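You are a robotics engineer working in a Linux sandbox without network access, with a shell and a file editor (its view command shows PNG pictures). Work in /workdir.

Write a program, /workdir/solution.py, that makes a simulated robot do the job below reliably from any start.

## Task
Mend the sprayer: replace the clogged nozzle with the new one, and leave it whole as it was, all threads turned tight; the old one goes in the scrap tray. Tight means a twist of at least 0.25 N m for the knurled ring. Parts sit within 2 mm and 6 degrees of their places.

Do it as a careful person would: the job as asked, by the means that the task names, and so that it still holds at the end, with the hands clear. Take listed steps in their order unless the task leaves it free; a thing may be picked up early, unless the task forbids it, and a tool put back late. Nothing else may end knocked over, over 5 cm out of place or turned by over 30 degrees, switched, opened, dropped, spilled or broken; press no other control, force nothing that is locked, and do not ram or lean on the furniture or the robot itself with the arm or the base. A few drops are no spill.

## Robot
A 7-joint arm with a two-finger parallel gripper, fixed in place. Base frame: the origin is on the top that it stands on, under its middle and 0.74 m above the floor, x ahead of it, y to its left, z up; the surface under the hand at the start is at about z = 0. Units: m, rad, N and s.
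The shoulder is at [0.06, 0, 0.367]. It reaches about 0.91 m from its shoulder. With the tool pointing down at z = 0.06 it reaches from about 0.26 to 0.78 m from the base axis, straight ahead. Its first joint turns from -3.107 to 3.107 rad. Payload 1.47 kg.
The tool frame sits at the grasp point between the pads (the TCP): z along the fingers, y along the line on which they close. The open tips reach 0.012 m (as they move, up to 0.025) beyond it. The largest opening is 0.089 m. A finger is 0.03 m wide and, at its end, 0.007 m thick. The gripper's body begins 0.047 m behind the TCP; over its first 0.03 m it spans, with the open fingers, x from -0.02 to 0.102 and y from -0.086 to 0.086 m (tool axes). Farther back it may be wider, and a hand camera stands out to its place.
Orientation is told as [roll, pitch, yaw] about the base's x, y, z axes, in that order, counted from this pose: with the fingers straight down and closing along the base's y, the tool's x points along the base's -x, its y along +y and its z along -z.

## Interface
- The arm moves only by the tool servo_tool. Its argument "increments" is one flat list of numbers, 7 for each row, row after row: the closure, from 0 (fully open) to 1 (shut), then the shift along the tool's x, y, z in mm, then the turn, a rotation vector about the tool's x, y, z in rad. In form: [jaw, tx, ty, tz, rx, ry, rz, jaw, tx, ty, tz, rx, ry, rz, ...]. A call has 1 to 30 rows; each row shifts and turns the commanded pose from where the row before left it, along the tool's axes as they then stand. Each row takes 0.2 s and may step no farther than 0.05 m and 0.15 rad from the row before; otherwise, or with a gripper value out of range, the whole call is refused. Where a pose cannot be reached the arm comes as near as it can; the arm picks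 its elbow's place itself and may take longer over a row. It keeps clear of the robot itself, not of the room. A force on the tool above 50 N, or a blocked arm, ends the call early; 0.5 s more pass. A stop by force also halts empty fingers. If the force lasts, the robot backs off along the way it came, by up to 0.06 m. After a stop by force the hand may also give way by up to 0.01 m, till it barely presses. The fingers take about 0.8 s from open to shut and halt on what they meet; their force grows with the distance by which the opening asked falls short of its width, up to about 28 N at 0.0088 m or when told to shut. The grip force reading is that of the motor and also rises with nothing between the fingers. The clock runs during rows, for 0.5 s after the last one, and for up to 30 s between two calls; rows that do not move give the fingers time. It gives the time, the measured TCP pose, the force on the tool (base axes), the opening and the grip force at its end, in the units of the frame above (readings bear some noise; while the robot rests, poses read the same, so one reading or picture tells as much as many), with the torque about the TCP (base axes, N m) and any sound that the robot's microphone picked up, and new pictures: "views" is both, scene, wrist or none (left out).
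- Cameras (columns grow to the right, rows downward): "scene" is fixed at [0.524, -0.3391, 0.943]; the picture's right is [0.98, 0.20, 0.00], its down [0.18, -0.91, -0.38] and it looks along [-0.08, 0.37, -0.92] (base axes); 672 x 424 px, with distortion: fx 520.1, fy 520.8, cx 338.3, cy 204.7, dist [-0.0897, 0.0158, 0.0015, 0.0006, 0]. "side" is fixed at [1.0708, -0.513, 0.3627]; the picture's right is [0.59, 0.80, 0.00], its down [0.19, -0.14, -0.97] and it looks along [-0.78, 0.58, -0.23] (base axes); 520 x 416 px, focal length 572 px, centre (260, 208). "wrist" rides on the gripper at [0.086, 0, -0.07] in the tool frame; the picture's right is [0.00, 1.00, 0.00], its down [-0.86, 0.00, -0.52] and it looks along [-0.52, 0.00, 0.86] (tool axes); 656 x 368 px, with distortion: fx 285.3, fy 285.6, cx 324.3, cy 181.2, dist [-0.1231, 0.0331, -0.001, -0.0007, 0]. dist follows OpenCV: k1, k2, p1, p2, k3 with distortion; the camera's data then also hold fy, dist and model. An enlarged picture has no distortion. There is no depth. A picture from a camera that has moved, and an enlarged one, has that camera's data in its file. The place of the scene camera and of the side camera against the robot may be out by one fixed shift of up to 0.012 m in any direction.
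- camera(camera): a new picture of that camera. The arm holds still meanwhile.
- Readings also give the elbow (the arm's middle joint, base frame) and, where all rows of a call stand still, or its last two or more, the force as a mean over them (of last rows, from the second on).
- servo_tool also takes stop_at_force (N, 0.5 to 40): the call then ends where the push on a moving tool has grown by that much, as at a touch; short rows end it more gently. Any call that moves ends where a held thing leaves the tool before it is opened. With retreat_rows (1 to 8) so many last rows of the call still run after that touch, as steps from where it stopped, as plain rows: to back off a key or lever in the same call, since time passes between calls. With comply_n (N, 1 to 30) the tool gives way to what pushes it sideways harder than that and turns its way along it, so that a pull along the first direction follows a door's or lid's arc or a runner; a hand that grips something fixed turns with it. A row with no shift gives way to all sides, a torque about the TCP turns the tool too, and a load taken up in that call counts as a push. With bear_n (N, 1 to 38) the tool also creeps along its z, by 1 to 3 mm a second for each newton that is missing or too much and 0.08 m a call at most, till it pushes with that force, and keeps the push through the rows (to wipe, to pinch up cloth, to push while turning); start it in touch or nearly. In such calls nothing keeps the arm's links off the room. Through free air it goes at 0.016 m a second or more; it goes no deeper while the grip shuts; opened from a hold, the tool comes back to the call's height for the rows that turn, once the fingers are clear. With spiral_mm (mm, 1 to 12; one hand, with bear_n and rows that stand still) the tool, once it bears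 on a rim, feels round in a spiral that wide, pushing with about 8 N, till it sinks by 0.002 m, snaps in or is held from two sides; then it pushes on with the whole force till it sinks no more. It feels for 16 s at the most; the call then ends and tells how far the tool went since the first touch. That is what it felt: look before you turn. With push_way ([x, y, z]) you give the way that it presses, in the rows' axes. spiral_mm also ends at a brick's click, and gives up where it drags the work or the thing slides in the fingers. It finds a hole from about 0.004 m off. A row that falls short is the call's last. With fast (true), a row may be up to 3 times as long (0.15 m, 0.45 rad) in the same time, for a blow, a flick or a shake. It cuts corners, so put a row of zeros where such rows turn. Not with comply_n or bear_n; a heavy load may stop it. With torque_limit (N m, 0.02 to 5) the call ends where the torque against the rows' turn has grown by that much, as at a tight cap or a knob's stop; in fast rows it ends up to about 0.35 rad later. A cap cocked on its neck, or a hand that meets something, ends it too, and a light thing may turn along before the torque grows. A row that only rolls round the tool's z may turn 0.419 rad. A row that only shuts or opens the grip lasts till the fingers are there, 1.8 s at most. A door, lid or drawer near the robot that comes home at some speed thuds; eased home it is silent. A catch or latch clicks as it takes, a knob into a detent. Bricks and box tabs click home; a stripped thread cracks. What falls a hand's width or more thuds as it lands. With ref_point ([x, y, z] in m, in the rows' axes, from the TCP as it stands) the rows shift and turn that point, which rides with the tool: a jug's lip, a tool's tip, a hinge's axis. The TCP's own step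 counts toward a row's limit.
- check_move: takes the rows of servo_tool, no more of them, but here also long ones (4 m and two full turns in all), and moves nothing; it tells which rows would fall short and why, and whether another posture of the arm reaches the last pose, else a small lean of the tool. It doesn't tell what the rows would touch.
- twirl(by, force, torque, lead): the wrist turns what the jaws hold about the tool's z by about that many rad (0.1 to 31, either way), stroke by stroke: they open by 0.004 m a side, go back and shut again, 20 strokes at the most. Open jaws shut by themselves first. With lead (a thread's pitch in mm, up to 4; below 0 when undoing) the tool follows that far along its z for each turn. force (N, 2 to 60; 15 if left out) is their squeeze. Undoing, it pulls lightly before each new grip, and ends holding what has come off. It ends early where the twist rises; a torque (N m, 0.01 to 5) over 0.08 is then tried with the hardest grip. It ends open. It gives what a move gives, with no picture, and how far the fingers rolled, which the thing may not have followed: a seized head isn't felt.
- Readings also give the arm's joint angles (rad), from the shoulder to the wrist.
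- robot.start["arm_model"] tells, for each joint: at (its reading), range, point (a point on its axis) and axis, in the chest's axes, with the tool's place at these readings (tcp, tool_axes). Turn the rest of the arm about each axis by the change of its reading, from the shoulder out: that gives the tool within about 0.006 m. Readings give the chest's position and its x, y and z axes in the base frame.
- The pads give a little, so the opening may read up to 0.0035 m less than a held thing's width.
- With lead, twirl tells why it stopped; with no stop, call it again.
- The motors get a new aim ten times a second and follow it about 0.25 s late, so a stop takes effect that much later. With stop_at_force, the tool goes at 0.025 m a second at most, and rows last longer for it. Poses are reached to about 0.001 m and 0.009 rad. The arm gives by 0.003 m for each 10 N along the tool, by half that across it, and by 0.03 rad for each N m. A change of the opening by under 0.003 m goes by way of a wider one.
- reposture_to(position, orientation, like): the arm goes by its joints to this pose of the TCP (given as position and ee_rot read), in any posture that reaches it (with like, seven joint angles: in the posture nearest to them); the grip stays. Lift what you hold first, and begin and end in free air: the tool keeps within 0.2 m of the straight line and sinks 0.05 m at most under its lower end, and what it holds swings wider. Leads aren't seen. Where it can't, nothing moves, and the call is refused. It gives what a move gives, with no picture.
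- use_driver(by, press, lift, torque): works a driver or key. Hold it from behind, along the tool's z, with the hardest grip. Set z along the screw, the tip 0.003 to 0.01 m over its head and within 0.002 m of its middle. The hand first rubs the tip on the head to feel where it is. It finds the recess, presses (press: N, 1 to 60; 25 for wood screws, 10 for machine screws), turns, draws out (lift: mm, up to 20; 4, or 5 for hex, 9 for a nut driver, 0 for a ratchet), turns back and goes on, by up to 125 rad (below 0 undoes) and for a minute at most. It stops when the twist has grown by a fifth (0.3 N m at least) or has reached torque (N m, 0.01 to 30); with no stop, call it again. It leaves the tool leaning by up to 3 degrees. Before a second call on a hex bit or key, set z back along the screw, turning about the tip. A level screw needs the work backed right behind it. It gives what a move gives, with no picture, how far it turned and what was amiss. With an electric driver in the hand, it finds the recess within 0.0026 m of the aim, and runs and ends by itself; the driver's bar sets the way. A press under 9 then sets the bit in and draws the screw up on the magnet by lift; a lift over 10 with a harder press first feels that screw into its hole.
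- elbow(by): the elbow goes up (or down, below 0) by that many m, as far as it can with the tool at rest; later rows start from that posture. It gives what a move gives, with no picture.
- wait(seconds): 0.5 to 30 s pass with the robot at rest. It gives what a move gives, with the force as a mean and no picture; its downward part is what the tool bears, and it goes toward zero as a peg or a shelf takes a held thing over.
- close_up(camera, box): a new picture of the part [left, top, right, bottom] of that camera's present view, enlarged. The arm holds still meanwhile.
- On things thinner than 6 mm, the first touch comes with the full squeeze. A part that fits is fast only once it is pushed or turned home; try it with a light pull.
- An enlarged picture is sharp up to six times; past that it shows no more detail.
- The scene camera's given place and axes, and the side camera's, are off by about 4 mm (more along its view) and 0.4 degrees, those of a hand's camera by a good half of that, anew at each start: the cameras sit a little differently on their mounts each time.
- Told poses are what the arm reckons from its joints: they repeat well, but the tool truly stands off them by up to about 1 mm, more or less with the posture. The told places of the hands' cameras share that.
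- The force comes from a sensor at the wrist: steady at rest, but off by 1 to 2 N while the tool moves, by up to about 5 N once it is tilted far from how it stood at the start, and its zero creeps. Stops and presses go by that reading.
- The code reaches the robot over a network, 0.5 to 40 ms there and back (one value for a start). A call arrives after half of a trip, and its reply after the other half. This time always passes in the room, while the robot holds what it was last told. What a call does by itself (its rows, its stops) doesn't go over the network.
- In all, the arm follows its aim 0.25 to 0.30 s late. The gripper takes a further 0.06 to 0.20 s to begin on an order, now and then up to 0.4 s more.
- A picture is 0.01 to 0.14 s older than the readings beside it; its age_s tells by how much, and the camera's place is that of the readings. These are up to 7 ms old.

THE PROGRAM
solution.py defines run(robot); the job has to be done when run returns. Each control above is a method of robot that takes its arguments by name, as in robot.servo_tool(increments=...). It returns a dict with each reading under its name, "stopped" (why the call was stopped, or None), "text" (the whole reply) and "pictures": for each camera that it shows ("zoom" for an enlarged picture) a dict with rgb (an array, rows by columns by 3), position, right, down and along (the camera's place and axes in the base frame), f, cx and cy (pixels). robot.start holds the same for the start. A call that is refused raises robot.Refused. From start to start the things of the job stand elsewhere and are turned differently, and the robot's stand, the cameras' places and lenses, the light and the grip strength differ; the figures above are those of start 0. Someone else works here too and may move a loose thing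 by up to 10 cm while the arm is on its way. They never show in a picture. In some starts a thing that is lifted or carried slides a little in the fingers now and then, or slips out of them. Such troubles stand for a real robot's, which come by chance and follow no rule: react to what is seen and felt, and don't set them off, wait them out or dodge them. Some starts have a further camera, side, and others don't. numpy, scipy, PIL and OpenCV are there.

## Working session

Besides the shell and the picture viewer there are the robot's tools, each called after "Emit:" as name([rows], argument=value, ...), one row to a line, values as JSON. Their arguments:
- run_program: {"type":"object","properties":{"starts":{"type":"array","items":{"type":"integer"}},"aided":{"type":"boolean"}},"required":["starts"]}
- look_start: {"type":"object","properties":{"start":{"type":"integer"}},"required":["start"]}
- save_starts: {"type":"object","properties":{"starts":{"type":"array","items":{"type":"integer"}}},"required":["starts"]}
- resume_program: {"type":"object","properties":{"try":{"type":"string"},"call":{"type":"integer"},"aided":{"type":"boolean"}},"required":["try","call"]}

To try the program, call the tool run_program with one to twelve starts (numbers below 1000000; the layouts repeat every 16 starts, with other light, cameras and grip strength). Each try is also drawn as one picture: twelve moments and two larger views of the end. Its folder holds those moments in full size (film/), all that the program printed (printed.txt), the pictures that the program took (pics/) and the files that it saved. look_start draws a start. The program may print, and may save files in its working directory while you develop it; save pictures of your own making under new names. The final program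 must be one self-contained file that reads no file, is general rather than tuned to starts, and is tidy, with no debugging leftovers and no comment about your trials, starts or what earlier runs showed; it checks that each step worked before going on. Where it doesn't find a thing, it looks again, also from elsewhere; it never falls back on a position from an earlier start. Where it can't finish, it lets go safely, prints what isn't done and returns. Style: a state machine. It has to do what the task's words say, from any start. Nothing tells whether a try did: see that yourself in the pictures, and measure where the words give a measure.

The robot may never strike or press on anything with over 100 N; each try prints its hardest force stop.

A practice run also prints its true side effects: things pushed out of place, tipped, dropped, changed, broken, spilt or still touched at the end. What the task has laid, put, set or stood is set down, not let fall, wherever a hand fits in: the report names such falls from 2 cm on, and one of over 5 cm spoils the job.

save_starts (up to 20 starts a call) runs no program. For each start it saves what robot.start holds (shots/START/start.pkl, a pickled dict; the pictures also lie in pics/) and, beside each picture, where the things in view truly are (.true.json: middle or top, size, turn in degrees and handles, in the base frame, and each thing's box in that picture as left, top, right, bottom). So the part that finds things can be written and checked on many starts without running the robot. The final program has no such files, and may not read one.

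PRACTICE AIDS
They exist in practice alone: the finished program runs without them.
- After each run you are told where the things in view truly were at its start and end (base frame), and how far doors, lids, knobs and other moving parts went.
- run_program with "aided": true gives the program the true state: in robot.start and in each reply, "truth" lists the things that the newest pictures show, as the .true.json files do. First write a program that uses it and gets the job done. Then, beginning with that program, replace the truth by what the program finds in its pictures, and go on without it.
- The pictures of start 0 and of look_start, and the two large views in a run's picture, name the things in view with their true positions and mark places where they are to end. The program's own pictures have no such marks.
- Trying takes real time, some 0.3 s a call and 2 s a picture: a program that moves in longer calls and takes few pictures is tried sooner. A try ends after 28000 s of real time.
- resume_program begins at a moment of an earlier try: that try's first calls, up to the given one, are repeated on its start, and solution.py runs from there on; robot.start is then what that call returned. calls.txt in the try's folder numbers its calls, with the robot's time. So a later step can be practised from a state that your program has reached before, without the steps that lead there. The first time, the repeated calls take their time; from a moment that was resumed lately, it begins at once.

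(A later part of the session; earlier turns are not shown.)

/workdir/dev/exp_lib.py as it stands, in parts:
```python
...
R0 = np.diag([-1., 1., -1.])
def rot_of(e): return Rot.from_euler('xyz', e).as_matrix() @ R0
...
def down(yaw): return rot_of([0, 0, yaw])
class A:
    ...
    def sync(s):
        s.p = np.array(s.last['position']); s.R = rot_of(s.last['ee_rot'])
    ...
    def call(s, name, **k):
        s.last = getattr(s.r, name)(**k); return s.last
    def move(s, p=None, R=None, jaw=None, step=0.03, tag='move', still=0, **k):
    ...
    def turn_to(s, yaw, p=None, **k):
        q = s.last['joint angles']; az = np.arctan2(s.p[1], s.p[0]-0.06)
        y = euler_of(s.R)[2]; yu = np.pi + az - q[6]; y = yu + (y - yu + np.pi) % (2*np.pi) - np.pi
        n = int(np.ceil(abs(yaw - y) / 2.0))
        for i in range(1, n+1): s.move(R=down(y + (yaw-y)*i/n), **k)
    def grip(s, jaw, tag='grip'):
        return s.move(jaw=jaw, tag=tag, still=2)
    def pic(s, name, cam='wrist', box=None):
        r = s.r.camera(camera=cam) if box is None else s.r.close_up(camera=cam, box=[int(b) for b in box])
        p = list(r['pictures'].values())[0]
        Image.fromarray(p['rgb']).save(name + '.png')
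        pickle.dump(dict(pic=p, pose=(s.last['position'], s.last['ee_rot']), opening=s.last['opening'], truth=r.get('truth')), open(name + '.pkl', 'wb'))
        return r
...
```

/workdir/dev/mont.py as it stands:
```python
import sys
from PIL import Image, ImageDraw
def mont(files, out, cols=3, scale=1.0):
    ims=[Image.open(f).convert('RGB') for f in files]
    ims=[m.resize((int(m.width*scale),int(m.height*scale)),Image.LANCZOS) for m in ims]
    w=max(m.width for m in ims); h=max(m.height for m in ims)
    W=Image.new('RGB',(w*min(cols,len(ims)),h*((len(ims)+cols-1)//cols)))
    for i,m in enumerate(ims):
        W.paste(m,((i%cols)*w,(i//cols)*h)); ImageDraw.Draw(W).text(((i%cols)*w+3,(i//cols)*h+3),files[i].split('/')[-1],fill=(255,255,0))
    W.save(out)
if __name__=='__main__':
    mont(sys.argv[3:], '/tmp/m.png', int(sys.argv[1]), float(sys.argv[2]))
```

```bash
cd /workdir
cat > dev/e5.py <<'EOF'
import sys
Z = [224,125,424,237]
def run(robot):
    out = sys.stdout; sys.stdout = open('log.txt', 'w')
    a = A(robot)
    T = {}
    for cam in robot.start['pictures']:
        for t in robot.camera(camera=cam)['truth']: T.setdefault(t['name'], {}).update(t)
    c = np.array(T['knurled ring']['centre']); syaw = np.radians(T['knurled ring']['yaw'])
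    az = np.arctan2(c[1], c[0]-0.06); yaw = np.pi + az
    a.call('reposture_to', position=[0.40, 0, 0.36], orientation=[0, 0, np.pi], like=[0, -0.4, 0, 2.3, 0, 1.2, 0]); a.sync()
    for i, (z, tilt, r) in enumerate([(0, -0.5, 0.42), (-0.8, -0.5, 0.42), (0.6, -0.5, 0.42)]):
        R = rot_of([0, 0, z]) @ R0 @ Rot.from_euler('y', tilt).as_matrix() @ down(np.pi)
        a.move([0.06 + r*np.cos(z), r*np.sin(z), 0.40], R); rr = a.pic('survey%d' % i)
        for t in rr['truth']: T.setdefault(t['name'], {}).update(t)
    a.move([c[0], c[1], 0.32], down(yaw)); a.pic('scene', 'scene')
    a.move([c[0], c[1], 0.27]); a.pic('v_hi', box=[174, 20, 474, 188]); a.pic('v_hi_w')
    a.move([c[0], c[1], 0.19])
    for i, d in enumerate([0, 1.4, 2.6, -1.4, -2.6, 0]):
        a.turn_to(yaw + d); a.pic('v%d_z' % i, box=Z); a.pic('v%d_m' % i, box=[124, 15, 524, 239])
    a.move([c[0], c[1], 0.15], jaw=0.2)
    for i, d in enumerate([0, 1.6, -1.6]):
        a.turn_to(yaw + d); a.pic('l%d_z' % i, box=[184, 130, 464, 287])
    a.turn_to(yaw); a.move([c[0], c[1], 0.25])
    n = T['new nozzle']['centre']
    for rows in ([0,0,0,100,0,0,0], [0,600,0,0,0,0,0, 0,0,0,0,0,0,4.0]):
        r = robot.check_move(increments=rows); print({k: v for k, v in r.items() if k not in ('truth', 'pictures')})
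    a.move([0.55, -0.15, 0.25]); a.move([0.55, -0.15, 0.12])
    if abs(c[0] - 0.325) < 0.01 and abs(c[1] - 0.025) < 0.01:
        cam = robot.start['pictures']['side']; v = a.p - cam['position']; y0 = np.arctan2(v[1], v[0]) + np.pi / 2
        for i, (d, jaw) in enumerate([(0, 0), (-np.pi/2, 0), (-np.pi/2, 0.6), (-np.pi, 0.6)]):
            a.turn_to(y0 + d, jaw=jaw); a.grip(jaw); a.pic('hand%d' % i, 'side', [0, 0, 400, 320])
        a.turn_to(np.pi)
    for i, jaw in enumerate([0, 0.3, 0.5, 0.7, 0.85, 1]):
        a.grip(jaw); a.pic('fing%d' % i, box=[64, 76, 584, 368])
    pickle.dump(T, open('truth.pkl', 'wb')); sys.stdout.close(); sys.stdout = out
EOF
cat dev/exp_lib.py dev/e5.py > solution.py
```

```text
(no output)
```

Emit:
run_program(starts=[0,3,8,12], aided=true)

```text
start 0: the program ran to its end; ended at 86 s after 73 calls; force stops 0; side effects: none; picture: runs/009_start0/film.png
truly, at the start (base frame, m): new nozzle middle [0.487, -0.02, 0.021], turned -143.0 degrees; air cap middle [0.325, 0.025, 0.127], turned 0.0 degrees; knurled ring middle [0.325, 0.025, 0.106], turned 0.0 degrees; scrap tray top [0.605, -0.015, 0.004], turned 0.0 degrees
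truly, at the end (base frame, m): new nozzle middle [0.487, -0.02, 0.021], turned -143.0 degrees; air cap middle [0.325, 0.025, 0.127], turned 0.0 degrees; knurled ring middle [0.325, 0.025, 0.106], turned 0.0 degrees; scrap tray top [0.605, -0.015, 0.004], turned 0.0 degrees; scrap tray middle [0.605, -0.015, 0.014], turned 0.0 degrees; nozzle block middle [0.47, 0.08, 0.009], turned 0.0 degrees

start 3: the program ran to its end; ended at 72 s after 62 calls; force stops 0; side effects: none; picture: runs/009_start3/film.png
truly, at the start (base frame, m): new nozzle middle [0.527, 0.25, 0.021], turned 156.0 degrees; air cap middle [0.375, 0.125, 0.127], turned 0.0 degrees; knurled ring middle [0.375, 0.125, 0.106], turned 0.0 degrees; clogged nozzle middle [0.375, 0.125, 0.107], turned 0.0 degrees; scrap tray top [0.655, 0.085, 0.004], turned 0.0 degrees; nozzle block middle [0.52, 0.18, 0.009], turned 0.0 degrees; scrap tray middle [0.655, 0.085, 0.014], turned 0.0 degrees
truly, at the end (base frame, m): new nozzle middle [0.527, 0.25, 0.021], turned 156.0 degrees; air cap middle [0.375, 0.125, 0.127], turned 0.0 degrees; knurled ring middle [0.375, 0.125, 0.106], turned 0.0 degrees; scrap tray top [0.655, 0.085, 0.004], turned 0.0 degrees; scrap tray middle [0.655, 0.085, 0.014], turned 0.0 degrees; nozzle block middle [0.52, 0.18, 0.009], turned 0.0 degrees

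start 8: the program ran to its end; ended at 72 s after 62 calls; force stops 0; side effects: none; picture: runs/009_start8/film.png
truly, at the start (base frame, m): new nozzle middle [0.336, -0.228, 0.021], turned -14.0 degrees; air cap middle [0.283, -0.177, 0.127], turned -45.0 degrees; knurled ring middle [0.283, -0.177, 0.106], turned -45.0 degrees; scrap tray top [0.453, -0.403, 0.004], turned -45.0 degrees; nozzle block middle [0.424, -0.24, 0.009], turned -45.0 degrees; scrap tray middle [0.453, -0.403, 0.014], turned -45.0 degrees
truly, at the end (base frame, m): new nozzle middle [0.336, -0.228, 0.021], turned -14.0 degrees; air cap middle [0.283, -0.177, 0.127], turned -45.0 degrees; knurled ring middle [0.283, -0.177, 0.106], turned -45.0 degrees; scrap tray top [0.453, -0.403, 0.004], turned -45.0 degrees; leaflet middle [0.6, -0.069, 0.133], turned -53.0 degrees; nozzle block middle [0.424, -0.24, 0.009], turned -45.0 degrees; scrap tray middle [0.453, -0.403, 0.014], turned -45.0 degrees

start 12: the program ran to its end; ended at 69 s after 62 calls; force stops 0; side effects: none; picture: runs/009_start12/film.png
truly, at the start (base frame, m): new nozzle middle [0.541, 0.004, 0.021], turned 146.0 degrees; air cap middle [0.475, 0.125, 0.127], turned 0.0 degrees; knurled ring middle [0.475, 0.125, 0.106], turned 0.0 degrees; scrap tray top [0.755, 0.085, 0.004], turned 0.0 degrees; leaflet middle [0.42, 0.361, 0.133], turned 2.0 degrees; nozzle block middle [0.62, 0.18, 0.009], turned 0.0 degrees; scrap tray middle [0.755, 0.085, 0.014], turned 0.0 degrees
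truly, at the end (base frame, m): new nozzle middle [0.541, 0.004, 0.021], turned 146.0 degrees; air cap middle [0.475, 0.125, 0.127], turned 0.0 degrees; knurled ring middle [0.475, 0.125, 0.106], turned 0.0 degrees; scrap tray top [0.755, 0.085, 0.004], turned 0.0 degrees; scrap tray middle [0.755, 0.085, 0.014], turned 0.0 degrees; nozzle block middle [0.62, 0.18, 0.009], turned 0.0 degrees
```

```bash
cd /workdir/runs/009_start0; grep -E "^\{" log.txt | cut -c1-900; python3 ../../dev/mont.py 3 0.8 survey0.png survey1.png survey2.png v_hi.png v1_m.png l0_z.png; cp /tmp/m.png /tmp/m2.png; python3 ../../dev/mont.py 2 1.4 hand0.png hand1.png hand2.png hand3.png
```

```text
{'stopped': None, 'text': 'every row is in reach', 'every row is in reach': ''}
{'stopped': None, 'text': 'would fall short: row 1, 2 (row 1: the arm is stretched; short by 0.155 m and 0.0 rad; no clear posture reaches the last pose from here)', 'would fall short': 'row 1, 2 (row 1: the arm is stretched; short by 0.155 m and 0.0 rad; no clear posture reaches the last pose from here)'}
```

View /tmp/m2.png

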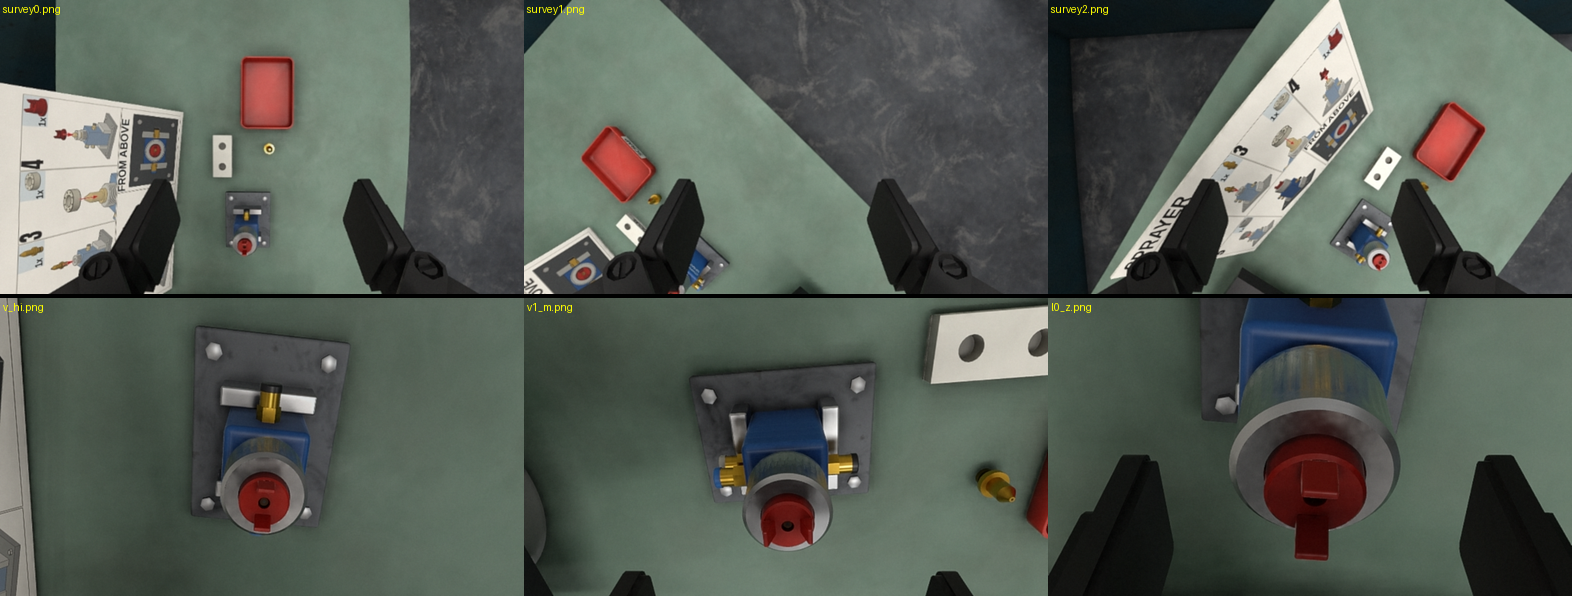

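View /tmp/m.png

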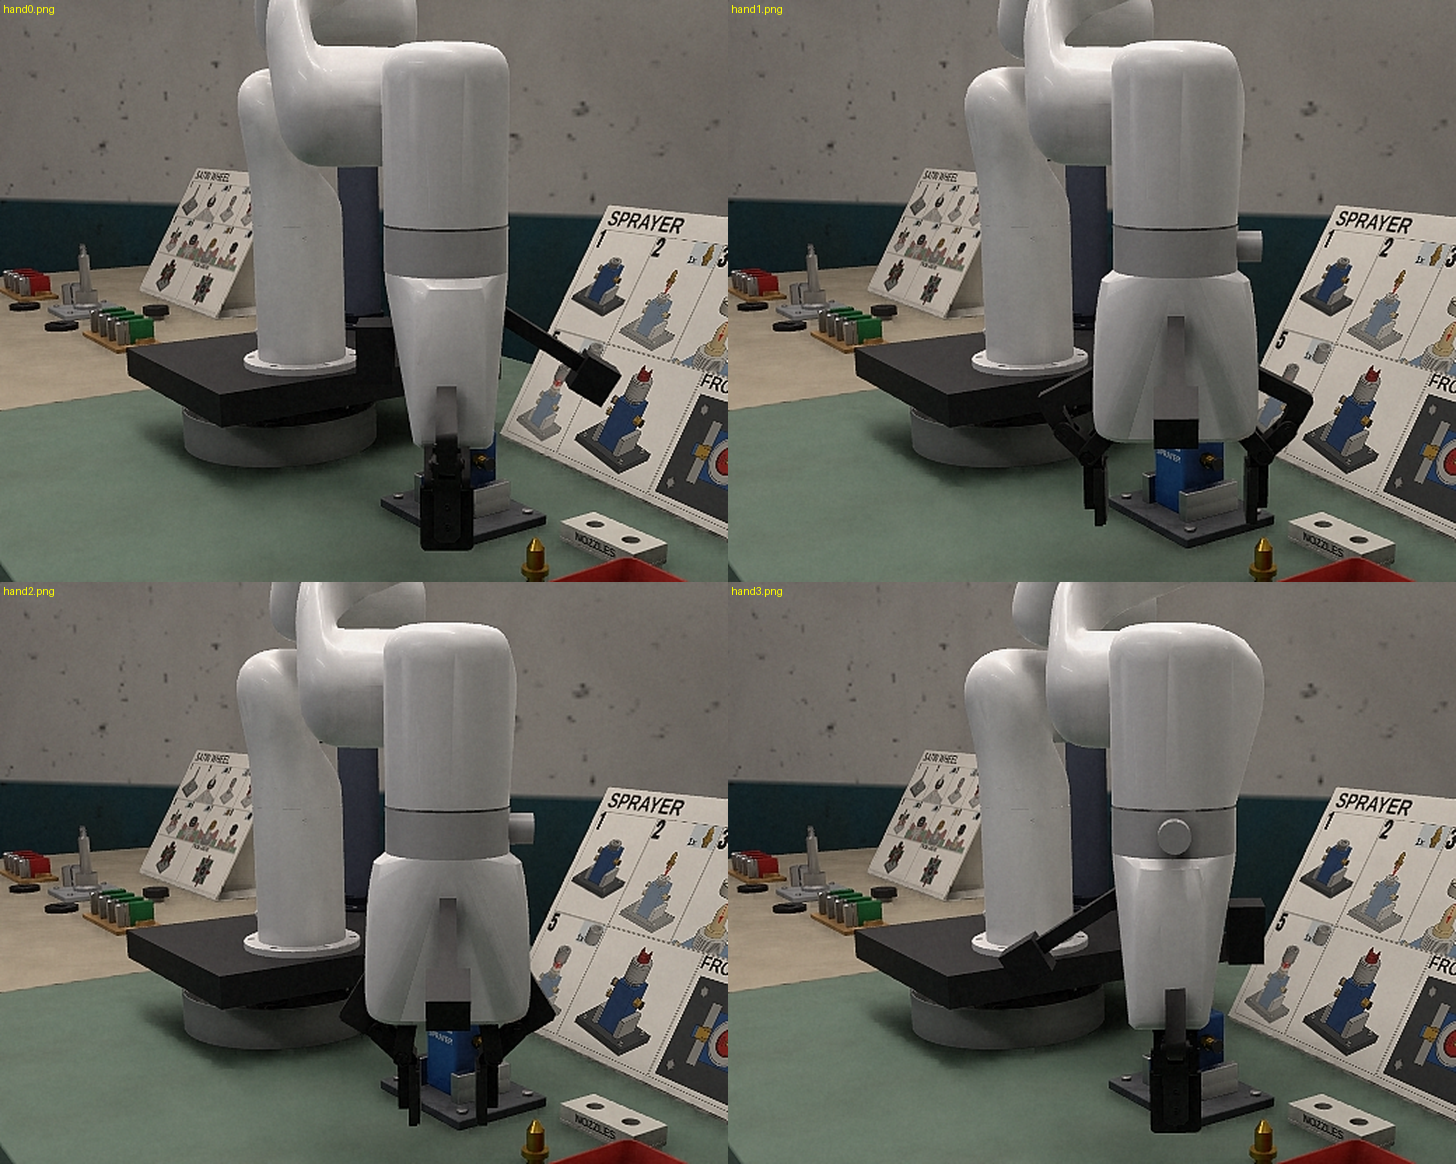

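```bash
cd /workdir; mkdir -p src
cat > src/10_geometry.py <<'EOF'


# ---------------------------------------------------------------- geometry

class Pose:
    """A rigid placement: rotation matrix R and position p (m)."""

    def __init__(self, p=(0, 0, 0), R=None):
        self.p = np.array(p, float)
        self.R = np.eye(3) if R is None else np.array(R, float)

    def __call__(self, points):
        return np.asarray(points, float) @ self.R.T + self.p

    def __mul__(self, other):
        return Pose(self(other.p), self.R @ other.R)

    def local(self, points):
        return (np.asarray(points, float) - self.p) @ self.R

    def inverse(self):
        return Pose(self.local([0, 0, 0]), self.R.T)

    def shifted(self, by):
        return Pose(self.p + by, self.R)

    @property
    def axis(self):
        return self.R[:, 2]

    @property
    def yaw(self):
        return math.atan2(self.R[1, 0], self.R[0, 0])


def turn(vector):
    return cv2.Rodrigues(np.array(vector, float))[0]


def turn_z(angle):
    return turn([0, 0, angle])


def turn_y(angle):
    return turn([0, angle, 0])


def turn_of(R):
    return Rotation.from_matrix(R).as_rotvec()


def unit(v):
    return v / (np.linalg.norm(v, axis=-1, keepdims=True) + 1e-12)


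def angle_between(a, b):
    return math.acos(float(np.clip(np.dot(a, b), -1, 1)))


def shortest_turn(a, b):
    """The smallest rotation that takes direction a to direction b."""
    about = np.cross(a, b)
    if np.linalg.norm(about) < 1e-9:
        about = np.cross(a, [0.6, 0.8, 0.0])
    return turn(unit(about) * angle_between(a, b))


def wrap(angle, period=2 * math.pi):
    return (angle + period / 2) % period - period / 2


def on_table(x, y, yaw=0.0, z=0.0):
    return Pose([x, y, z], turn_z(yaw))


class Shape:
    """A solid made of a turned profile and of blocks, given in mm.

    profile: outline as (radius, height) corners.
    blocks: (x0, x1, y0, y1, z0, z1), optionally followed by the top's x0, x1, y0, y1.
    circles: (x, y, z, radius) of further visible level circles.
    """

    def __init__(self, profile=(), blocks=(), circles=(), spacing=1.5):
        self.profile = np.array(profile, float).reshape(-1, 2) * MM
        self.blocks = [np.array(b if len(b) == 10 else (*b, *b[:4])) * MM for b in blocks]
        self.spacing = spacing * MM
        rings = [(0, 0, z, r) for r, z in self.profile if r > 0]
        rings += [np.array(c) * MM for c in circles]
        curves = [self._circle(*ring) for ring in rings]
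        for block in self.blocks:
            corners = self._corners(block)
            for i in range(4):
                j = (i + 1) % 4
                curves += [self._line(corners[a], corners[b])
                           for a, b in ((i, j), (i + 4, j + 4), (i, i + 4))]
        self.creases = np.concatenate(curves)
        self.low, self.high = self.creases[:, 0].min(0), self.creases[:, 0].max(0)
        self.middle = (self.low + self.high) / 2
        self.radius = np.linalg.norm(self.creases[:, 0] - self.middle, axis=1).max()
        self.section = np.zeros((1, 1), bool)
        if len(self.profile):
            cells = np.round(self.profile / CELL).astype(np.int32)
            section = np.zeros((cells[:, 1].max() + 3, cells[:, 0].max() + 3), np.uint8)
            cv2.fillPoly(section, [cells], 1)
            section[0] = 0
            self.section = cv2.erode(section, np.ones((3, 3), np.uint8)).astype(bool)

    def _circle(self, x, y, z, r):
        a = np.linspace(0, 2 * math.pi, max(8, int(2 * math.pi * r / self.spacing)), endpoint=False)
        c, s, zero = np.cos(a), np.sin(a), 0 * a
        return np.stack([np.c_[x + r * c, y + r * s, z + zero], np.c_[-s, c, zero]], 1)

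    def _line(self, a, b):
        count = max(1, int(np.linalg.norm(b - a) / self.spacing))
        share = np.linspace(0.08, 0.92, count + 2)[1:-1, None]
        return np.stack([a + share * (b - a), np.tile(unit(b - a), (count, 1))], 1)

    @staticmethod
    def _corners(block):
        return np.array([(x, y, z) for (x0, x1, y0, y1), z in ((block[:4], block[4]), (block[6:], block[5]))
                         for x, y in ((x0, y0), (x1, y0), (x1, y1), (x0, y1))])

    def edges(self, eye):
        """Points and directions of the creases, and of the outline as seen from eye."""
        curves = [self.creases]
        bearing, away = math.atan2(eye[1], eye[0]), math.hypot(eye[0], eye[1]) + 1e-9
        for (r0, z0), (r1, z1) in zip(self.profile, self.profile[1:]):
            if z1 - z0 < 2 * MM:
                continue
            cosine = (r0 + (r1 - r0) / (z1 - z0) * (eye[2] - z0)) / away
            if abs(cosine) < 1:
                for a in (bearing + math.acos(cosine), bearing - math.acos(cosine)):
                    c, s = math.cos(a), math.sin(a)
                    curves.append(self._line(np.array([r0 * c, r0 * s, z0]), np.array([r1 * c, r1 * s, z1])))
        return np.concatenate(curves)

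    def contains(self, points):
        x, y, z = np.moveaxis(points, -1, 0)
        rows, columns = self.section.shape
        inside = self.section[np.clip(z / CELL + 0.5, 0, rows - 1).astype(int),
                              np.clip(np.hypot(x, y) / CELL + 0.5, 0, columns - 1).astype(int)]
        for block in self.blocks:
            share = (z - block[4]) / (block[5] - block[4])
            x0, x1, y0, y1 = (block[i] + share * (block[6 + i] - block[i]) for i in range(4))
            inside |= ((z > block[4] + CELL) & (z < block[5] - CELL) & (x > x0 + CELL) & (x < x1 - CELL)
                       & (y > y0 + CELL) & (y < y1 - CELL))
        return inside

    def hides(self, points, eye):
        """Which of the points (in the shape's frame) the shape hides from eye."""
        ray = unit(eye - points)
        with np.errstate(divide="ignore", invalid="ignore"):
            a, b = (self.low - points) / ray, (self.high - points) / ray
        enter = np.maximum(np.fmin(a, b).max(1), 0.3 * MM)
        leave = np.minimum(np.fmax(a, b).min(1), np.linalg.norm(eye - points, axis=1))
        hidden = np.zeros(len(points), bool)
        near = leave > enter
        depth = enter[near, None] + (leave - enter)[near, None] * np.linspace(0, 1, 48) ** 1.5
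        hidden[near] = self.contains(points[near, None] + depth[..., None] * ray[near, None]).any(1)
        return hidden
EOF
cat > src/00_head.py <<'EOF'
"""Mend the sprayer: swap its clogged nozzle for the new one and build it up again."""

import itertools
import math

import cv2
import numpy as np
from scipy.spatial.transform import Rotation

MM = 0.001
CELL = 0.1 * MM
UP = np.array([0.0, 0.0, 1.0])
TOOL_DOWN = np.diag([-1.0, 1.0, -1.0])
EOF
cat > dev/chk_mount.py <<'EOF'
import pickle, glob, numpy as np
from scipy.spatial.transform import Rotation as Rot
R0=np.diag([-1.,1,-1])
for d in ['009_start0','009_start3']:
    P=[];Q=[]
    for f in sorted(glob.glob(f'runs/{d}/[vl]*.pkl')):
        k=pickle.load(open(f,'rb')); p=k['pic']; R=Rot.from_euler('xyz',k['pose'][1]).as_matrix()@R0
        P.append(R.T@(p['position']-k['pose'][0])*1000); C=np.c_[p['right'],p['down'],p['along']]
        Q.append(Rot.from_matrix(R.T@C).as_rotvec())
    print(np.mean(P,0),np.std(P,0),np.mean(Q,0),np.std(Q,0), Rot.from_rotvec(np.mean(Q,0)).as_matrix().round(4))
    print({k:v for k,v in p.items() if k!='rgb'}, p['rgb'].shape)
EOF
python3 dev/chk_mount.py
python3 - <<'EOF'
from PIL import Image
c=[('runs/005_start0/old_side.png',(170,80,330,280)),('runs/005_start0/old_held_side.png',(170,100,330,300)),('runs/005_start0/cap_side.png',(170,55,330,255)),('runs/002_start0/noz_side.png',(40,130,200,330)),('runs/003_start0/g3_side.png',(190,150,350,350))]
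W=Image.new('RGB',(400*5,500))
for i,(f,b) in enumerate(c):
    m=Image.open(f).crop(b).resize((400,500),Image.BICUBIC).point(lambda v:int(255*(v/255)**0.6)); W.paste(m,(400*i,0))
W.save('/tmp/m.png')
EOF
```

```text
[ 85.45123071  -0.10124672 -70.8018764 ] [0.62811337 0.56291095 0.10203839] [-0.4255224  -0.42577437  1.52889639] [0.00094326 0.00069357 0.00104597] [[-4.000e-04 -8.561e-01 -5.168e-01]
 [ 1.000e+00 -3.000e-04 -2.000e-04]
 [ 1.000e-04 -5.168e-01  8.561e-01]]
{'position': array([0.4103, 0.0329, 0.3408]), 'right': array([ 0.0975, -0.9952, -0.003 ]), 'down': array([-0.8503, -0.0849,  0.5195]), 'along': array([-0.5172, -0.0482, -0.8544]), 'f': 285.3, 'cx': 324.3, 'cy': 181.2, 'fy': 285.6, 'dist': array([-0.1231,  0.0331, -0.001 , -0.0007,  0.    ]), 'model': 'radial', 'age_s': 0.021} (368, 656, 3)
[ 85.52379929   0.14318883 -70.74209161] [0.46215549 0.55046804 0.1774183 ] [-0.42579725 -0.42612682  1.52786956] [0.00157616 0.00170462 0.00113112] [[ 5.000e-04 -8.558e-01 -5.172e-01]
 [ 1.000e+00  7.000e-04 -0.000e+00]
 [ 4.000e-04 -5.172e-01  8.558e-01]]
{'position': array([0.4554, 0.1557, 0.3406]), 'right': array([ 0.3688, -0.9295, -0.0035]), 'down': array([-0.7948, -0.3173,  0.5173]), 'along': array([-0.482 , -0.1879, -0.8558]), 'f': 285.3, 'cx': 324.3, 'cy': 181.2, 'fy': 285.6, 'dist': array([-0.1231,  0.0331, -0.001 , -0.0007,  0.    ]), 'model': 'radial', 'age_s': 0.051} (368, 656, 3)
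```

View /tmp/m.png

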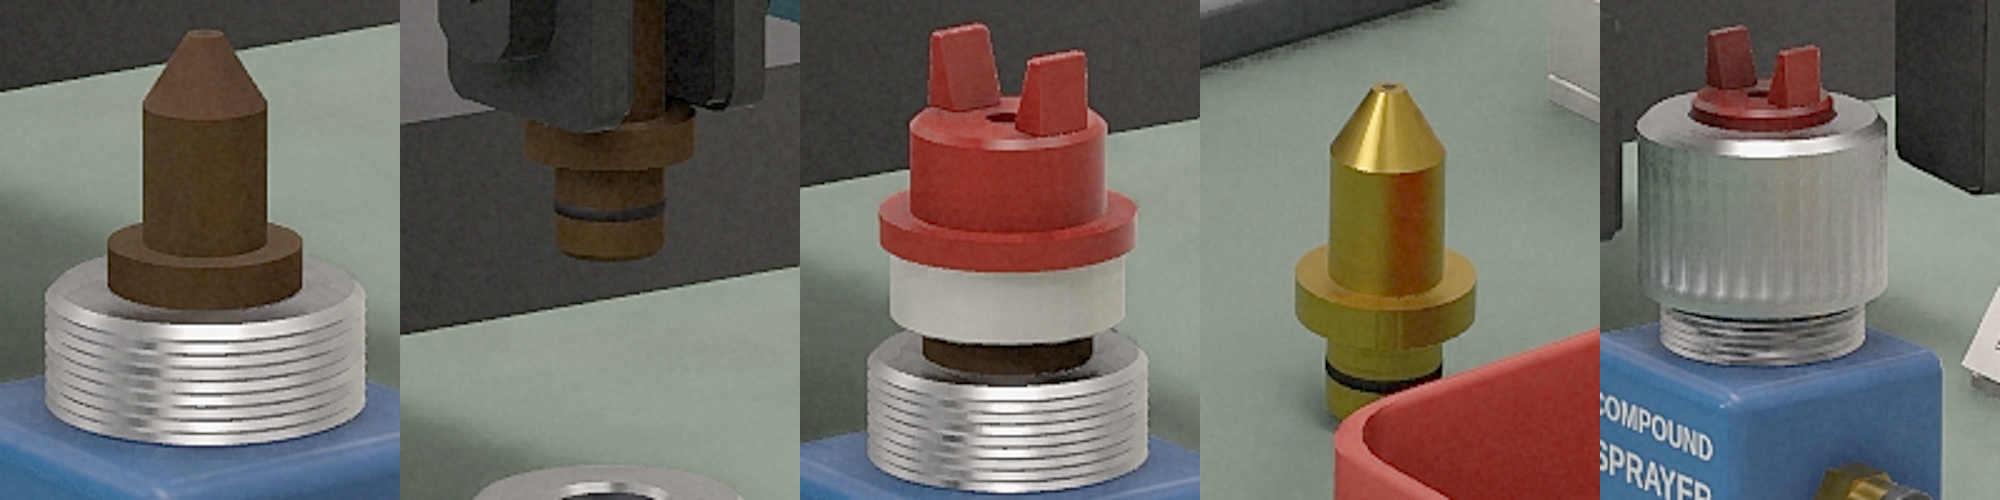

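```bash
cd /workdir; cat > dev/chk_mount.py <<'EOF'
import pickle, glob, numpy as np
from scipy.spatial.transform import Rotation as Rot
np.set_printoptions(precision=2,suppress=True)
R0=np.diag([-1.,1,-1])
for d in ['009_start0','009_start3']:
    for f in sorted(glob.glob(f'runs/{d}/[vl]*_z.pkl'))+sorted(glob.glob(f'runs/{d}/fing[03].pkl')):
        k=pickle.load(open(f,'rb')); p=k['pic']; R=Rot.from_euler('xyz',k['pose'][1]).as_matrix()@R0
        C=np.c_[p['right'],p['down'],p['along']]
        Rm=Rot.from_euler('y',0).as_matrix()@np.array([[0,-.8558,-.5172],[1,0,0],[0,-.5172,.8558]])
        Rt=C@Rm.T
        print(f[-9:], k['pose'][1], R.T@(p['position']-k['pose'][0])*1000, Rt.T@(p['position']-k['pose'][0])*1000, 'world', (p['position']-k['pose'][0]-Rt@[.0856,0,-.0707])*1000, Rot.from_matrix(R.T@Rt).as_rotvec()*1000)
EOF
python3 dev/chk_mount.py
```

```text
/l0_z.pkl [0.0, 0.0, -3.049] [ 84.9   -0.35 -70.6 ] [ 84.89  -0.41 -70.6 ] world [-0.74  0.34 -0.09] [-0.02 -0.03  0.69]
/l1_z.pkl [0.003, 0.0, -1.445] [ 86.39  -0.66 -70.8 ] [ 86.43  -0.52 -70.76] world [-0.62  0.76  0.06] [-1.9   0.51 -0.02]
/l2_z.pkl [-0.003, 0.0, 1.632] [ 84.89   0.88 -70.7 ] [ 84.8    0.88 -70.81] world [-0.92  0.74  0.11] [-0.05 -1.26  0.07]
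/v0_z.pkl [-0.002, -0.005, -3.044] [ 85.18  -0.41 -70.63] [ 85.19  -0.48 -70.6 ] world [-0.45  0.44 -0.08] [0.8  0.16 0.22]
/v1_z.pkl [0.0, -0.004, -1.644] [ 86.2   -0.63 -70.95] [ 86.3   -0.68 -70.8 ] world [-0.62  0.77  0.12] [-0.11  1.54  0.65]
/v2_z.pkl [0.0, 0.0, -0.443] [ 86.42   0.17 -70.8 ] [ 86.46   0.17 -70.75] world [-0.71  0.52  0.05] [-0.32  0.6   0.29]
/v3_z.pkl [-0.004, -0.002, 1.836] [ 84.82   0.51 -70.87] [ 84.85   0.42 -70.83] world [-0.61  0.6   0.14] [0.64 0.46 0.48]
/v4_z.pkl [-0.002, 0.0, 0.637] [ 85.87   0.82 -70.8 ] [ 85.82   0.83 -70.85] world [-0.68  0.54  0.16] [-0.41 -0.64  0.2 ]
/v5_z.pkl [0.0, 0.002, -3.047] [ 85.09  -0.68 -70.83] [ 85.1   -0.69 -70.79] world [-0.54  0.65  0.11] [-0.04  0.34  0.2 ]
fing0.pkl [-0.001, 0.002, 3.14] [ 84.64  -0.41 -70.83] [ 84.65  -0.56 -70.8 ] world [-0.94  0.56  0.11] [1.83 0.24 0.28]
fing3.pkl [-0.001, 0.002, 3.14] [ 84.64  -0.41 -70.83] [ 84.64  -0.57 -70.81] world [-0.94  0.57  0.13] [1.9  0.11 0.4 ]
/l0_z.pkl [0.0, -0.003, -2.766] [ 85.47   0.79 -70.56] [ 85.39   0.74 -70.63] world [ 0.11 -0.75 -0.06] [ 1.17 -0.92 -0.39]
/l1_z.pkl [0.0, -0.002, -1.164] [ 84.89  -0.49 -70.57] [ 85.07  -0.63 -70.35] world [-0.38 -0.74 -0.34] [1.93 2.51 0.03]
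/l2_z.pkl [0.0, -0.002, 1.918] [ 86.59   0.12 -70.67] [ 86.5    0.35 -70.77] world [-0.01 -0.97  0.09] [-1.7  -1.26 -1.2 ]
/v0_z.pkl [-0.002, 0.002, -2.765] [ 85.25   0.83 -70.63] [ 85.14   0.79 -70.76] world [-0.14 -0.91  0.07] [ 1.6  -1.61 -0.91]
/v1_z.pkl [-0.002, 0.002, -1.361] [ 84.79  -0.11 -70.83] [ 84.86  -0.26 -70.72] world [-0.1  -0.75  0.04] [1.58 1.14 0.36]
/v2_z.pkl [0.0, 0.004, -0.166] [ 85.46  -0.58 -70.66] [ 85.52  -0.52 -70.59] world [-0.01 -0.53 -0.12] [-0.32  0.86 -0.41]
/v3_z.pkl [0.0, -0.002, 2.114] [ 86.12   0.1  -70.97] [ 86.05   0.23 -71.05] world [ 0.03 -0.51  0.36] [-0.64 -0.99 -0.96]
/v4_z.pkl [-0.002, -0.002, 0.911] [ 85.94  -0.6  -70.77] [ 86.02  -0.26 -70.67] world [-0.05 -0.49 -0.01] [-2.86  1.05 -1.68]
/v5_z.pkl [0.0, -0.004, -2.763] [ 85.55   0.67 -70.64] [ 85.54   0.53 -70.65] world [ 0.14 -0.52 -0.04] [ 1.31 -0.14  0.52]
fing0.pkl [-0.002, -0.005, -2.765] [ 85.46   0.67 -70.43] [ 85.41   0.64 -70.49] world [ 0.06 -0.66 -0.21] [ 0.99 -0.69 -0.39]
fing3.pkl [-0.002, -0.005, -2.765] [ 85.63   0.52 -70.73] [ 85.59   0.56 -70.77] world [ 0.2  -0.52  0.08] [ 0.38 -0.53 -0.69]
```

```bash
cd /workdir; cat > src/20_models.py <<'EOF'


# ---------------------------------------------------------------- the things of the job

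def ring_of_circles(count, distance, z, radius):
    angles = 2 * math.pi * np.arange(count) / count
    return [(distance * math.cos(a), distance * math.sin(a), z, radius) for a in angles]


NOZZLE = Shape([(0, 0), (6.2, 0), (7, 0.8), (7, 13), (11, 13), (11, 18), (7, 18), (7, 34), (2, 42), (0, 42)],
               circles=[(0, 0, 5.2, 7.1), (0, 0, 7, 7.1)], spacing=0.9)
BAFFLE = Shape([(7.6, 0), (15, 0), (15, 10), (7.6, 10), (7.6, 0)], spacing=1.1)
BAFFLE_HOLES = Shape(circles=ring_of_circles(8, 12, 10, 1), spacing=0.7)
CAP = Shape([(7.6, 0), (16.5, 0), (16.5, 4.5), (12.5, 4.5), (12.5, 16), (11.5, 17), (2.8, 17), (2.8, 14.5),
             (7.6, 7), (7.6, 0)],
            blocks=[(6, 11.5, -4, 4, 17, 26, 8.5, 11.5, -3.5, 3.5),
                    (-11.5, -6, -4, 4, 17, 26, -11.5, -8.5, -3.5, 3.5)], spacing=1.1)
RING = Shape([(18.5, 0), (21.5, 0), (22.3, 0.8), (22.3, 29.5), (20.3, 31), (13.2, 31), (13.2, 28), (18.5, 28),
              (18.5, 0)])
BOSS = Shape([(7.4, 85), (18, 85), (18, 98), (17, 99), (7.4, 99), (7.4, 85)])
BODY = Shape(blocks=[(-24, 24, -23, 23, 10, 85), (-32, -24, -33, 33, 10, 36), (24, 32, -33, 33, 10, 36),
                     (24, 48, -6, 6, 56, 68), (-46, -24, -6, 6, 42, 76)], spacing=4)
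PLATE = Shape(blocks=[(-55, 65, -50, 50, 0, 10)], spacing=3)
TRAY = Shape(blocks=[(-75, 75, -55, 55, 0, 28)], spacing=4)
BLOCK = Shape(blocks=[(-45, 45, -20, 20, 0, 18)], spacing=3)
LEAFLET = Shape(blocks=[(-210, 210, -96.5, -94.5, 0, 265, -210, 210, 37.5, 39.5)], spacing=8)
EOF
cat > src/30_vision.py <<'EOF'


# ---------------------------------------------------------------- pictures

CAMERA_MOUNT = Pose([0.0856, 0.0, -0.0707], [[0, -0.8558, -0.5172], [1, 0, 0], [0, -0.5172, 0.8558]])


def tip_reach(opening):
    """How far the fingertips stand beyond the TCP; they swing on links of 55 mm."""
    return 0.012 - 0.04204 + math.sqrt(0.055 ** 2 - (opening / 2 - 0.009) ** 2)


def finger_shape(opening):
    """The fingers and their links, a little generous, as they block the camera's view."""
    y, tip = opening / 2 / MM - 0.6, tip_reach(opening) / MM + 1
    blocks = []
    for side in (1, -1):
        for x, inner, outer, z0, z1 in ((16, y, y + 9, tip - 42, tip), (16.5, y + 4, y + 15, tip - 50, tip - 8),
                                        (18, y - 1, y + 45, tip - 75, tip - 36)):
            blocks.append((-x, x, *sorted((side * inner, side * outer)), z0, z1))
    return Shape(blocks=blocks, spacing=20)


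class View:
    """A picture of the hand camera, with the hand's place and the camera's mount."""

    def __init__(self, picture, tcp, opening, mount):
        rgb = np.ascontiguousarray(picture["rgb"][..., :3])
        self.f, self.centre = picture["f"], np.array([picture["cx"], picture["cy"]], float)
        if picture.get("dist") is not None:
            lens = np.array([[self.f, 0, self.centre[0]], [0, picture.get("fy", self.f), self.centre[1]], [0, 0, 1]])
            plain = lens.copy()
            plain[1, 1] = self.f
            rgb = cv2.undistort(rgb, lens, np.array(picture["dist"], float), None, plain)
        self.rgb = rgb.astype(np.float32)
        self.size = np.array(rgb.shape[1::-1])
        self.image = 60 * np.log(cv2.GaussianBlur(self.rgb, (0, 0), 0.9) + 25)
        axes = np.c_[picture["right"], picture["down"], picture["along"]]
        self.tool = Pose(tcp, Rotation.from_matrix(axes @ CAMERA_MOUNT.R.T).as_matrix())
        self.fingers = (finger_shape(opening), self.tool)
        self.set_mount(mount)

    def set_mount(self, mount):
        self.camera = self.tool * mount

    def project(self, points):
        q = self.camera.local(points)
        return self.f * q[..., :2] / np.maximum(q[..., 2:], 1e-3) + self.centre

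    def ray(self, pixels):
        q = (np.asarray(pixels, float) - self.centre) / self.f
        return unit(np.concatenate([q, np.ones_like(q[..., :1])], -1) @ self.camera.R.T)

    def at_height(self, pixels, z):
        ray = self.ray(pixels)
        return self.camera.p + ray * (z - self.camera.p[2]) / np.minimum(ray[..., 2:], -1e-3)

    def scale(self, point):
        """Pixels per metre at a point."""
        return self.f / max(self.camera.local(point)[2], 0.02)

    def sees(self, points, others=()):
        """Which points lie in the picture and are hidden neither by the fingers nor by the others."""
        pixels = self.project(points)
        seen = (pixels > 3).all(1) & (pixels < self.size - 4).all(1)
        for shape, pose in (self.fingers, *others):
            seen[seen] = ~shape.hides(pose.local(points[seen]), pose.local(self.camera.p))
        return seen

    def outline(self, shape, pose, others=()):
        """The visible edge points of a shape: in its own frame, in the picture, and their normals there."""
        edges = shape.edges(pose.local(self.camera.p))
        edges = edges[self.sees(pose(edges[:, 0]), [(shape, pose), *others])]
        pixels = self.project(pose(edges[:, 0]))
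        along = unit(self.project(pose(edges[:, 0] + CELL * edges[:, 1])) - pixels)
        return edges[:, 0], pixels, along[:, ::-1] * [1, -1]

    def nearest_edges(self, pixels, normals, reach):
        """For each pixel, the offset along its normal to a clear edge, and that edge's clearness (0 to 1)."""
        steps = np.arange(-math.ceil(reach) - 2.0, math.ceil(reach) + 2.5)
        line = pixels[:, None] + steps[None, :, None] * normals[:, None]
        aside = 1.5 * (normals[:, ::-1] * [1, -1])[:, None]
        left, middle, right = (cv2.remap(self.image, (line + k * aside).astype(np.float32), None,
                                         cv2.INTER_LINEAR, borderMode=cv2.BORDER_REPLICATE) for k in (-1, 0, 1))
        mean = (left + middle + right) / 3
        across = np.linalg.norm(mean[:, 2:] - mean[:, :-2], axis=2) / 2
        along = np.linalg.norm(right - left, axis=2)[:, 2:-2] / 3
        before, peak, after = across[:, :-2], across[:, 1:-1], across[:, 2:]
        clear = np.maximum(peak - 1.5 * along, 0) ** 2
        clear = clear / (clear + EDGE_CONTRAST ** 2) * ((peak >= before) & (peak > after))
        offset = steps[2:-2] + 0.5 * (before - after) / np.minimum(before - 2 * peak + after, -1e-6)
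        best = np.argmax(clear * peak ** 0.15 * np.exp(-(steps[2:-2] / reach) ** 2), axis=1)
        rows = np.arange(len(pixels))
        return np.clip(offset[rows, best], -reach - 1, reach + 1), clear[rows, best]


EDGE_CONTRAST = 1.6


def fit(views, arrange, spread, others=(), reaches=(8, 5, 3, 2, 2), guess=None):
    """Adjusts numbers until the edges of a model lie on those of the pictures.

    arrange(numbers) gives the model as (shape, pose) pairs, and may set the views' mount.
    spread is how far each number is expected to lie from zero; others only hide the model.
    Returns the numbers and the share of the model's edges that the pictures bear out.
    """
    spread = np.array(spread, float)
    numbers = np.zeros(len(spread)) if guess is None else np.array(guess, float)
    support = 0.0
    for reach in reaches:
        model = arrange(numbers)
        matches = []
        for view, (k, (shape, pose)) in itertools.product(views, enumerate(model)):
            points, pixels, normals = view.outline(shape, pose, [*model[:k], *model[k + 1:], *others])
            if len(points):
                offset, clear = view.nearest_edges(pixels, normals, reach)
                matches.append((view, k, points, normals, pixels + offset[:, None] * normals, clear))
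        if sum(len(match[2]) for match in matches) < 12:
            return numbers, 0.0

        def misses(values):
            placed = arrange(values)
            return np.concatenate([((view.project(placed[k][1](points)) - found) * normals).sum(1)
                                   for view, k, points, normals, found, _ in matches])

        clear = np.concatenate([match[5] for match in matches])
        miss = misses(numbers)
        nudges = np.diag(np.minimum(spread, 0.01) * 1e-3)
        slope = np.stack([(misses(numbers + nudge) - miss) / nudge.sum() for nudge in nudges], 1) * spread
        step = np.zeros(len(spread))
        for width in (reach, 0.6 * reach, 0.4 * reach, 0.4 * reach):
            weight = clear / (1 + ((miss + slope @ step) / width) ** 2) ** 2 / (6 * reach)
            step = -np.linalg.solve((slope.T * weight) @ slope + np.eye(len(spread)),
                                    slope.T @ (weight * miss) + numbers / spread)
        numbers = numbers + step * spread
        support = float(np.mean(clear * np.exp(-((miss + slope @ step) / 1.6) ** 2)))
    arrange(numbers)
    return numbers, support
EOF
cat > dev/common.py <<'EOF'
import glob, pickle, sys, os
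import numpy as np
np.set_printoptions(precision=2, suppress=True, linewidth=200)
for _f in sorted(glob.glob('/workdir/src/*.py')):
    exec(compile(open(_f).read(), _f, 'exec'))
def load(f, mount=None, usecam=False):
    k = pickle.load(open(f, 'rb'))
    v = View(k['pic'], k['pose'][0], k['opening'], mount or CAMERA_MOUNT)
    v.d = k['pic']['position'] - v.tool(CAMERA_MOUNT.p)
    v.truth = {t['name']: t for t in k.get('truth') or []}; v.name = f
    return v
def draw(view, model, up=2, others=(), gamma=0.8):
    im = cv2.resize((255*(view.rgb/255)**gamma).astype(np.uint8), None, fx=up, fy=up, interpolation=cv2.INTER_CUBIC)
    for k, (shape, pose) in enumerate(model):
        _, px, _ = view.outline(shape, pose, [*model[:k], *model[k+1:], *others])
        for u in px:
            cv2.circle(im, tuple(int(x) for x in np.round((u + 0.5) * up - 0.5)), 1, (0, 255, 255), -1)
    return im
def sheet(ims, cols=2, out='/tmp/m.png', scale=1.0):
    from PIL import Image
    h = max(m.shape[0] for m in ims); w = max(m.shape[1] for m in ims)
    W = np.zeros((h*((len(ims)+cols-1)//cols), w*min(cols, len(ims)), 3), np.uint8)
    for i, m in enumerate(ims): W[(i//cols)*h:(i//cols)*h+m.shape[0], (i%cols)*w:(i%cols)*w+m.shape[1]] = m
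    if scale != 1: W = cv2.resize(W, None, fx=scale, fy=scale, interpolation=cv2.INTER_AREA)
    Image.fromarray(W).save(out)
EOF
cat > dev/cal1.py <<'EOF'
exec(open('/workdir/dev/common.py').read())
import time
res = {}
for s, (x, y, yaw) in {0: (0.325, 0.025, 0), 3: (0.375, 0.125, 0), 12: (0.475, 0.125, 0), 8: (0.2828, -0.1768, -np.pi/4)}.items():
  for usecam in (0, 1):
    vs = [load(f) for f in sorted(glob.glob(f'/workdir/runs/009_start{s}/[vl]*_z.pkl')) + [f'/workdir/runs/009_start{s}/v_hi.pkl']]
    if usecam:
        d = np.mean([v.d for v in vs], 0)
        for v in vs: v.tool.p += v.d - d
    def arrange(n):
        m = CAMERA_MOUNT * Pose(n[:3], turn(n[3:6]))
        for v in vs: v.set_mount(m)
        return [(RING, on_table(x+n[6], y+n[7], yaw, 0.091+n[8])), (CAP, on_table(x+n[6]+n[9], y+n[7]+n[10], yaw+n[11], 0.114+n[8]))]
    t = time.time()
    n, sup = fit(vs, arrange, [.003]*3+[.005]*3+[.003]*3+[.0005]*2+[.1], reaches=(24, 20, 16, 12, 8, 5, 3, 2, 2))
    print(s, usecam, n*1000, round(sup, 3), 'd', np.mean([v.d for v in vs], 0)*1000, round(time.time()-t, 1))
  if s == 0:
    model = arrange(n) + [(BODY, on_table(x, y, yaw)), (PLATE, on_table(x, y, yaw))]
    sheet([draw(vs[i], model, 1.5) for i in (3, 4, 2, 9)])
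EOF
python3 dev/cal1.py
```

```text
0 0 [-1.62  0.72 -1.69 -5.41  1.08  0.95 -0.13  0.02 -1.53  0.2  -0.02  4.47] 0.579 d [-0.67  0.59  0.04] 0.8
0 1 [-1.93  0.61 -1.49 -5.87  2.71  1.87 -0.08  0.01 -1.64  0.16 -0.02  5.41] 0.575 d [-0.67  0.59  0.04] 0.8
3 0 [-0.47 -0.71 -1.91 -2.7  -2.09 -1.13 -0.13 -0.01 -1.13  0.19  0.07  0.7 ] 0.561 d [-0.04 -0.68  0.  ] 0.7
3 1 [-0.48 -0.55 -1.8  -1.05 -2.17 -1.29 -0.14 -0.01 -1.39  0.13  0.04  4.14] 0.569 d [-0.04 -0.68  0.  ] 0.7
12 0 [-1.85  0.89 -2.48  0.23 -0.91 -0.03 -0.06 -0.29 -2.3   0.14  0.05  3.69] 0.589 d [-0.37 -0.94 -0.07] 0.7
12 1 [-2.07  1.05 -2.35  1.77 -0.26  0.45 -0.05 -0.3  -2.44  0.13  0.05  3.58] 0.586 d [-0.37 -0.94 -0.07] 0.7
8 0 [-1.02 -0.16 -0.46  2.42  0.8   0.76  0.31  0.09 -0.45 -0.05 -0.09 -0.43] 0.552 d [-0.84 -0.27  0.11] 0.7
8 1 [-0.72 -0.33 -0.46  0.94 -1.22 -0.53  0.22  0.04 -0.36 -0.   -0.03  4.47] 0.555 d [-0.84 -0.27  0.11] 0.7
```

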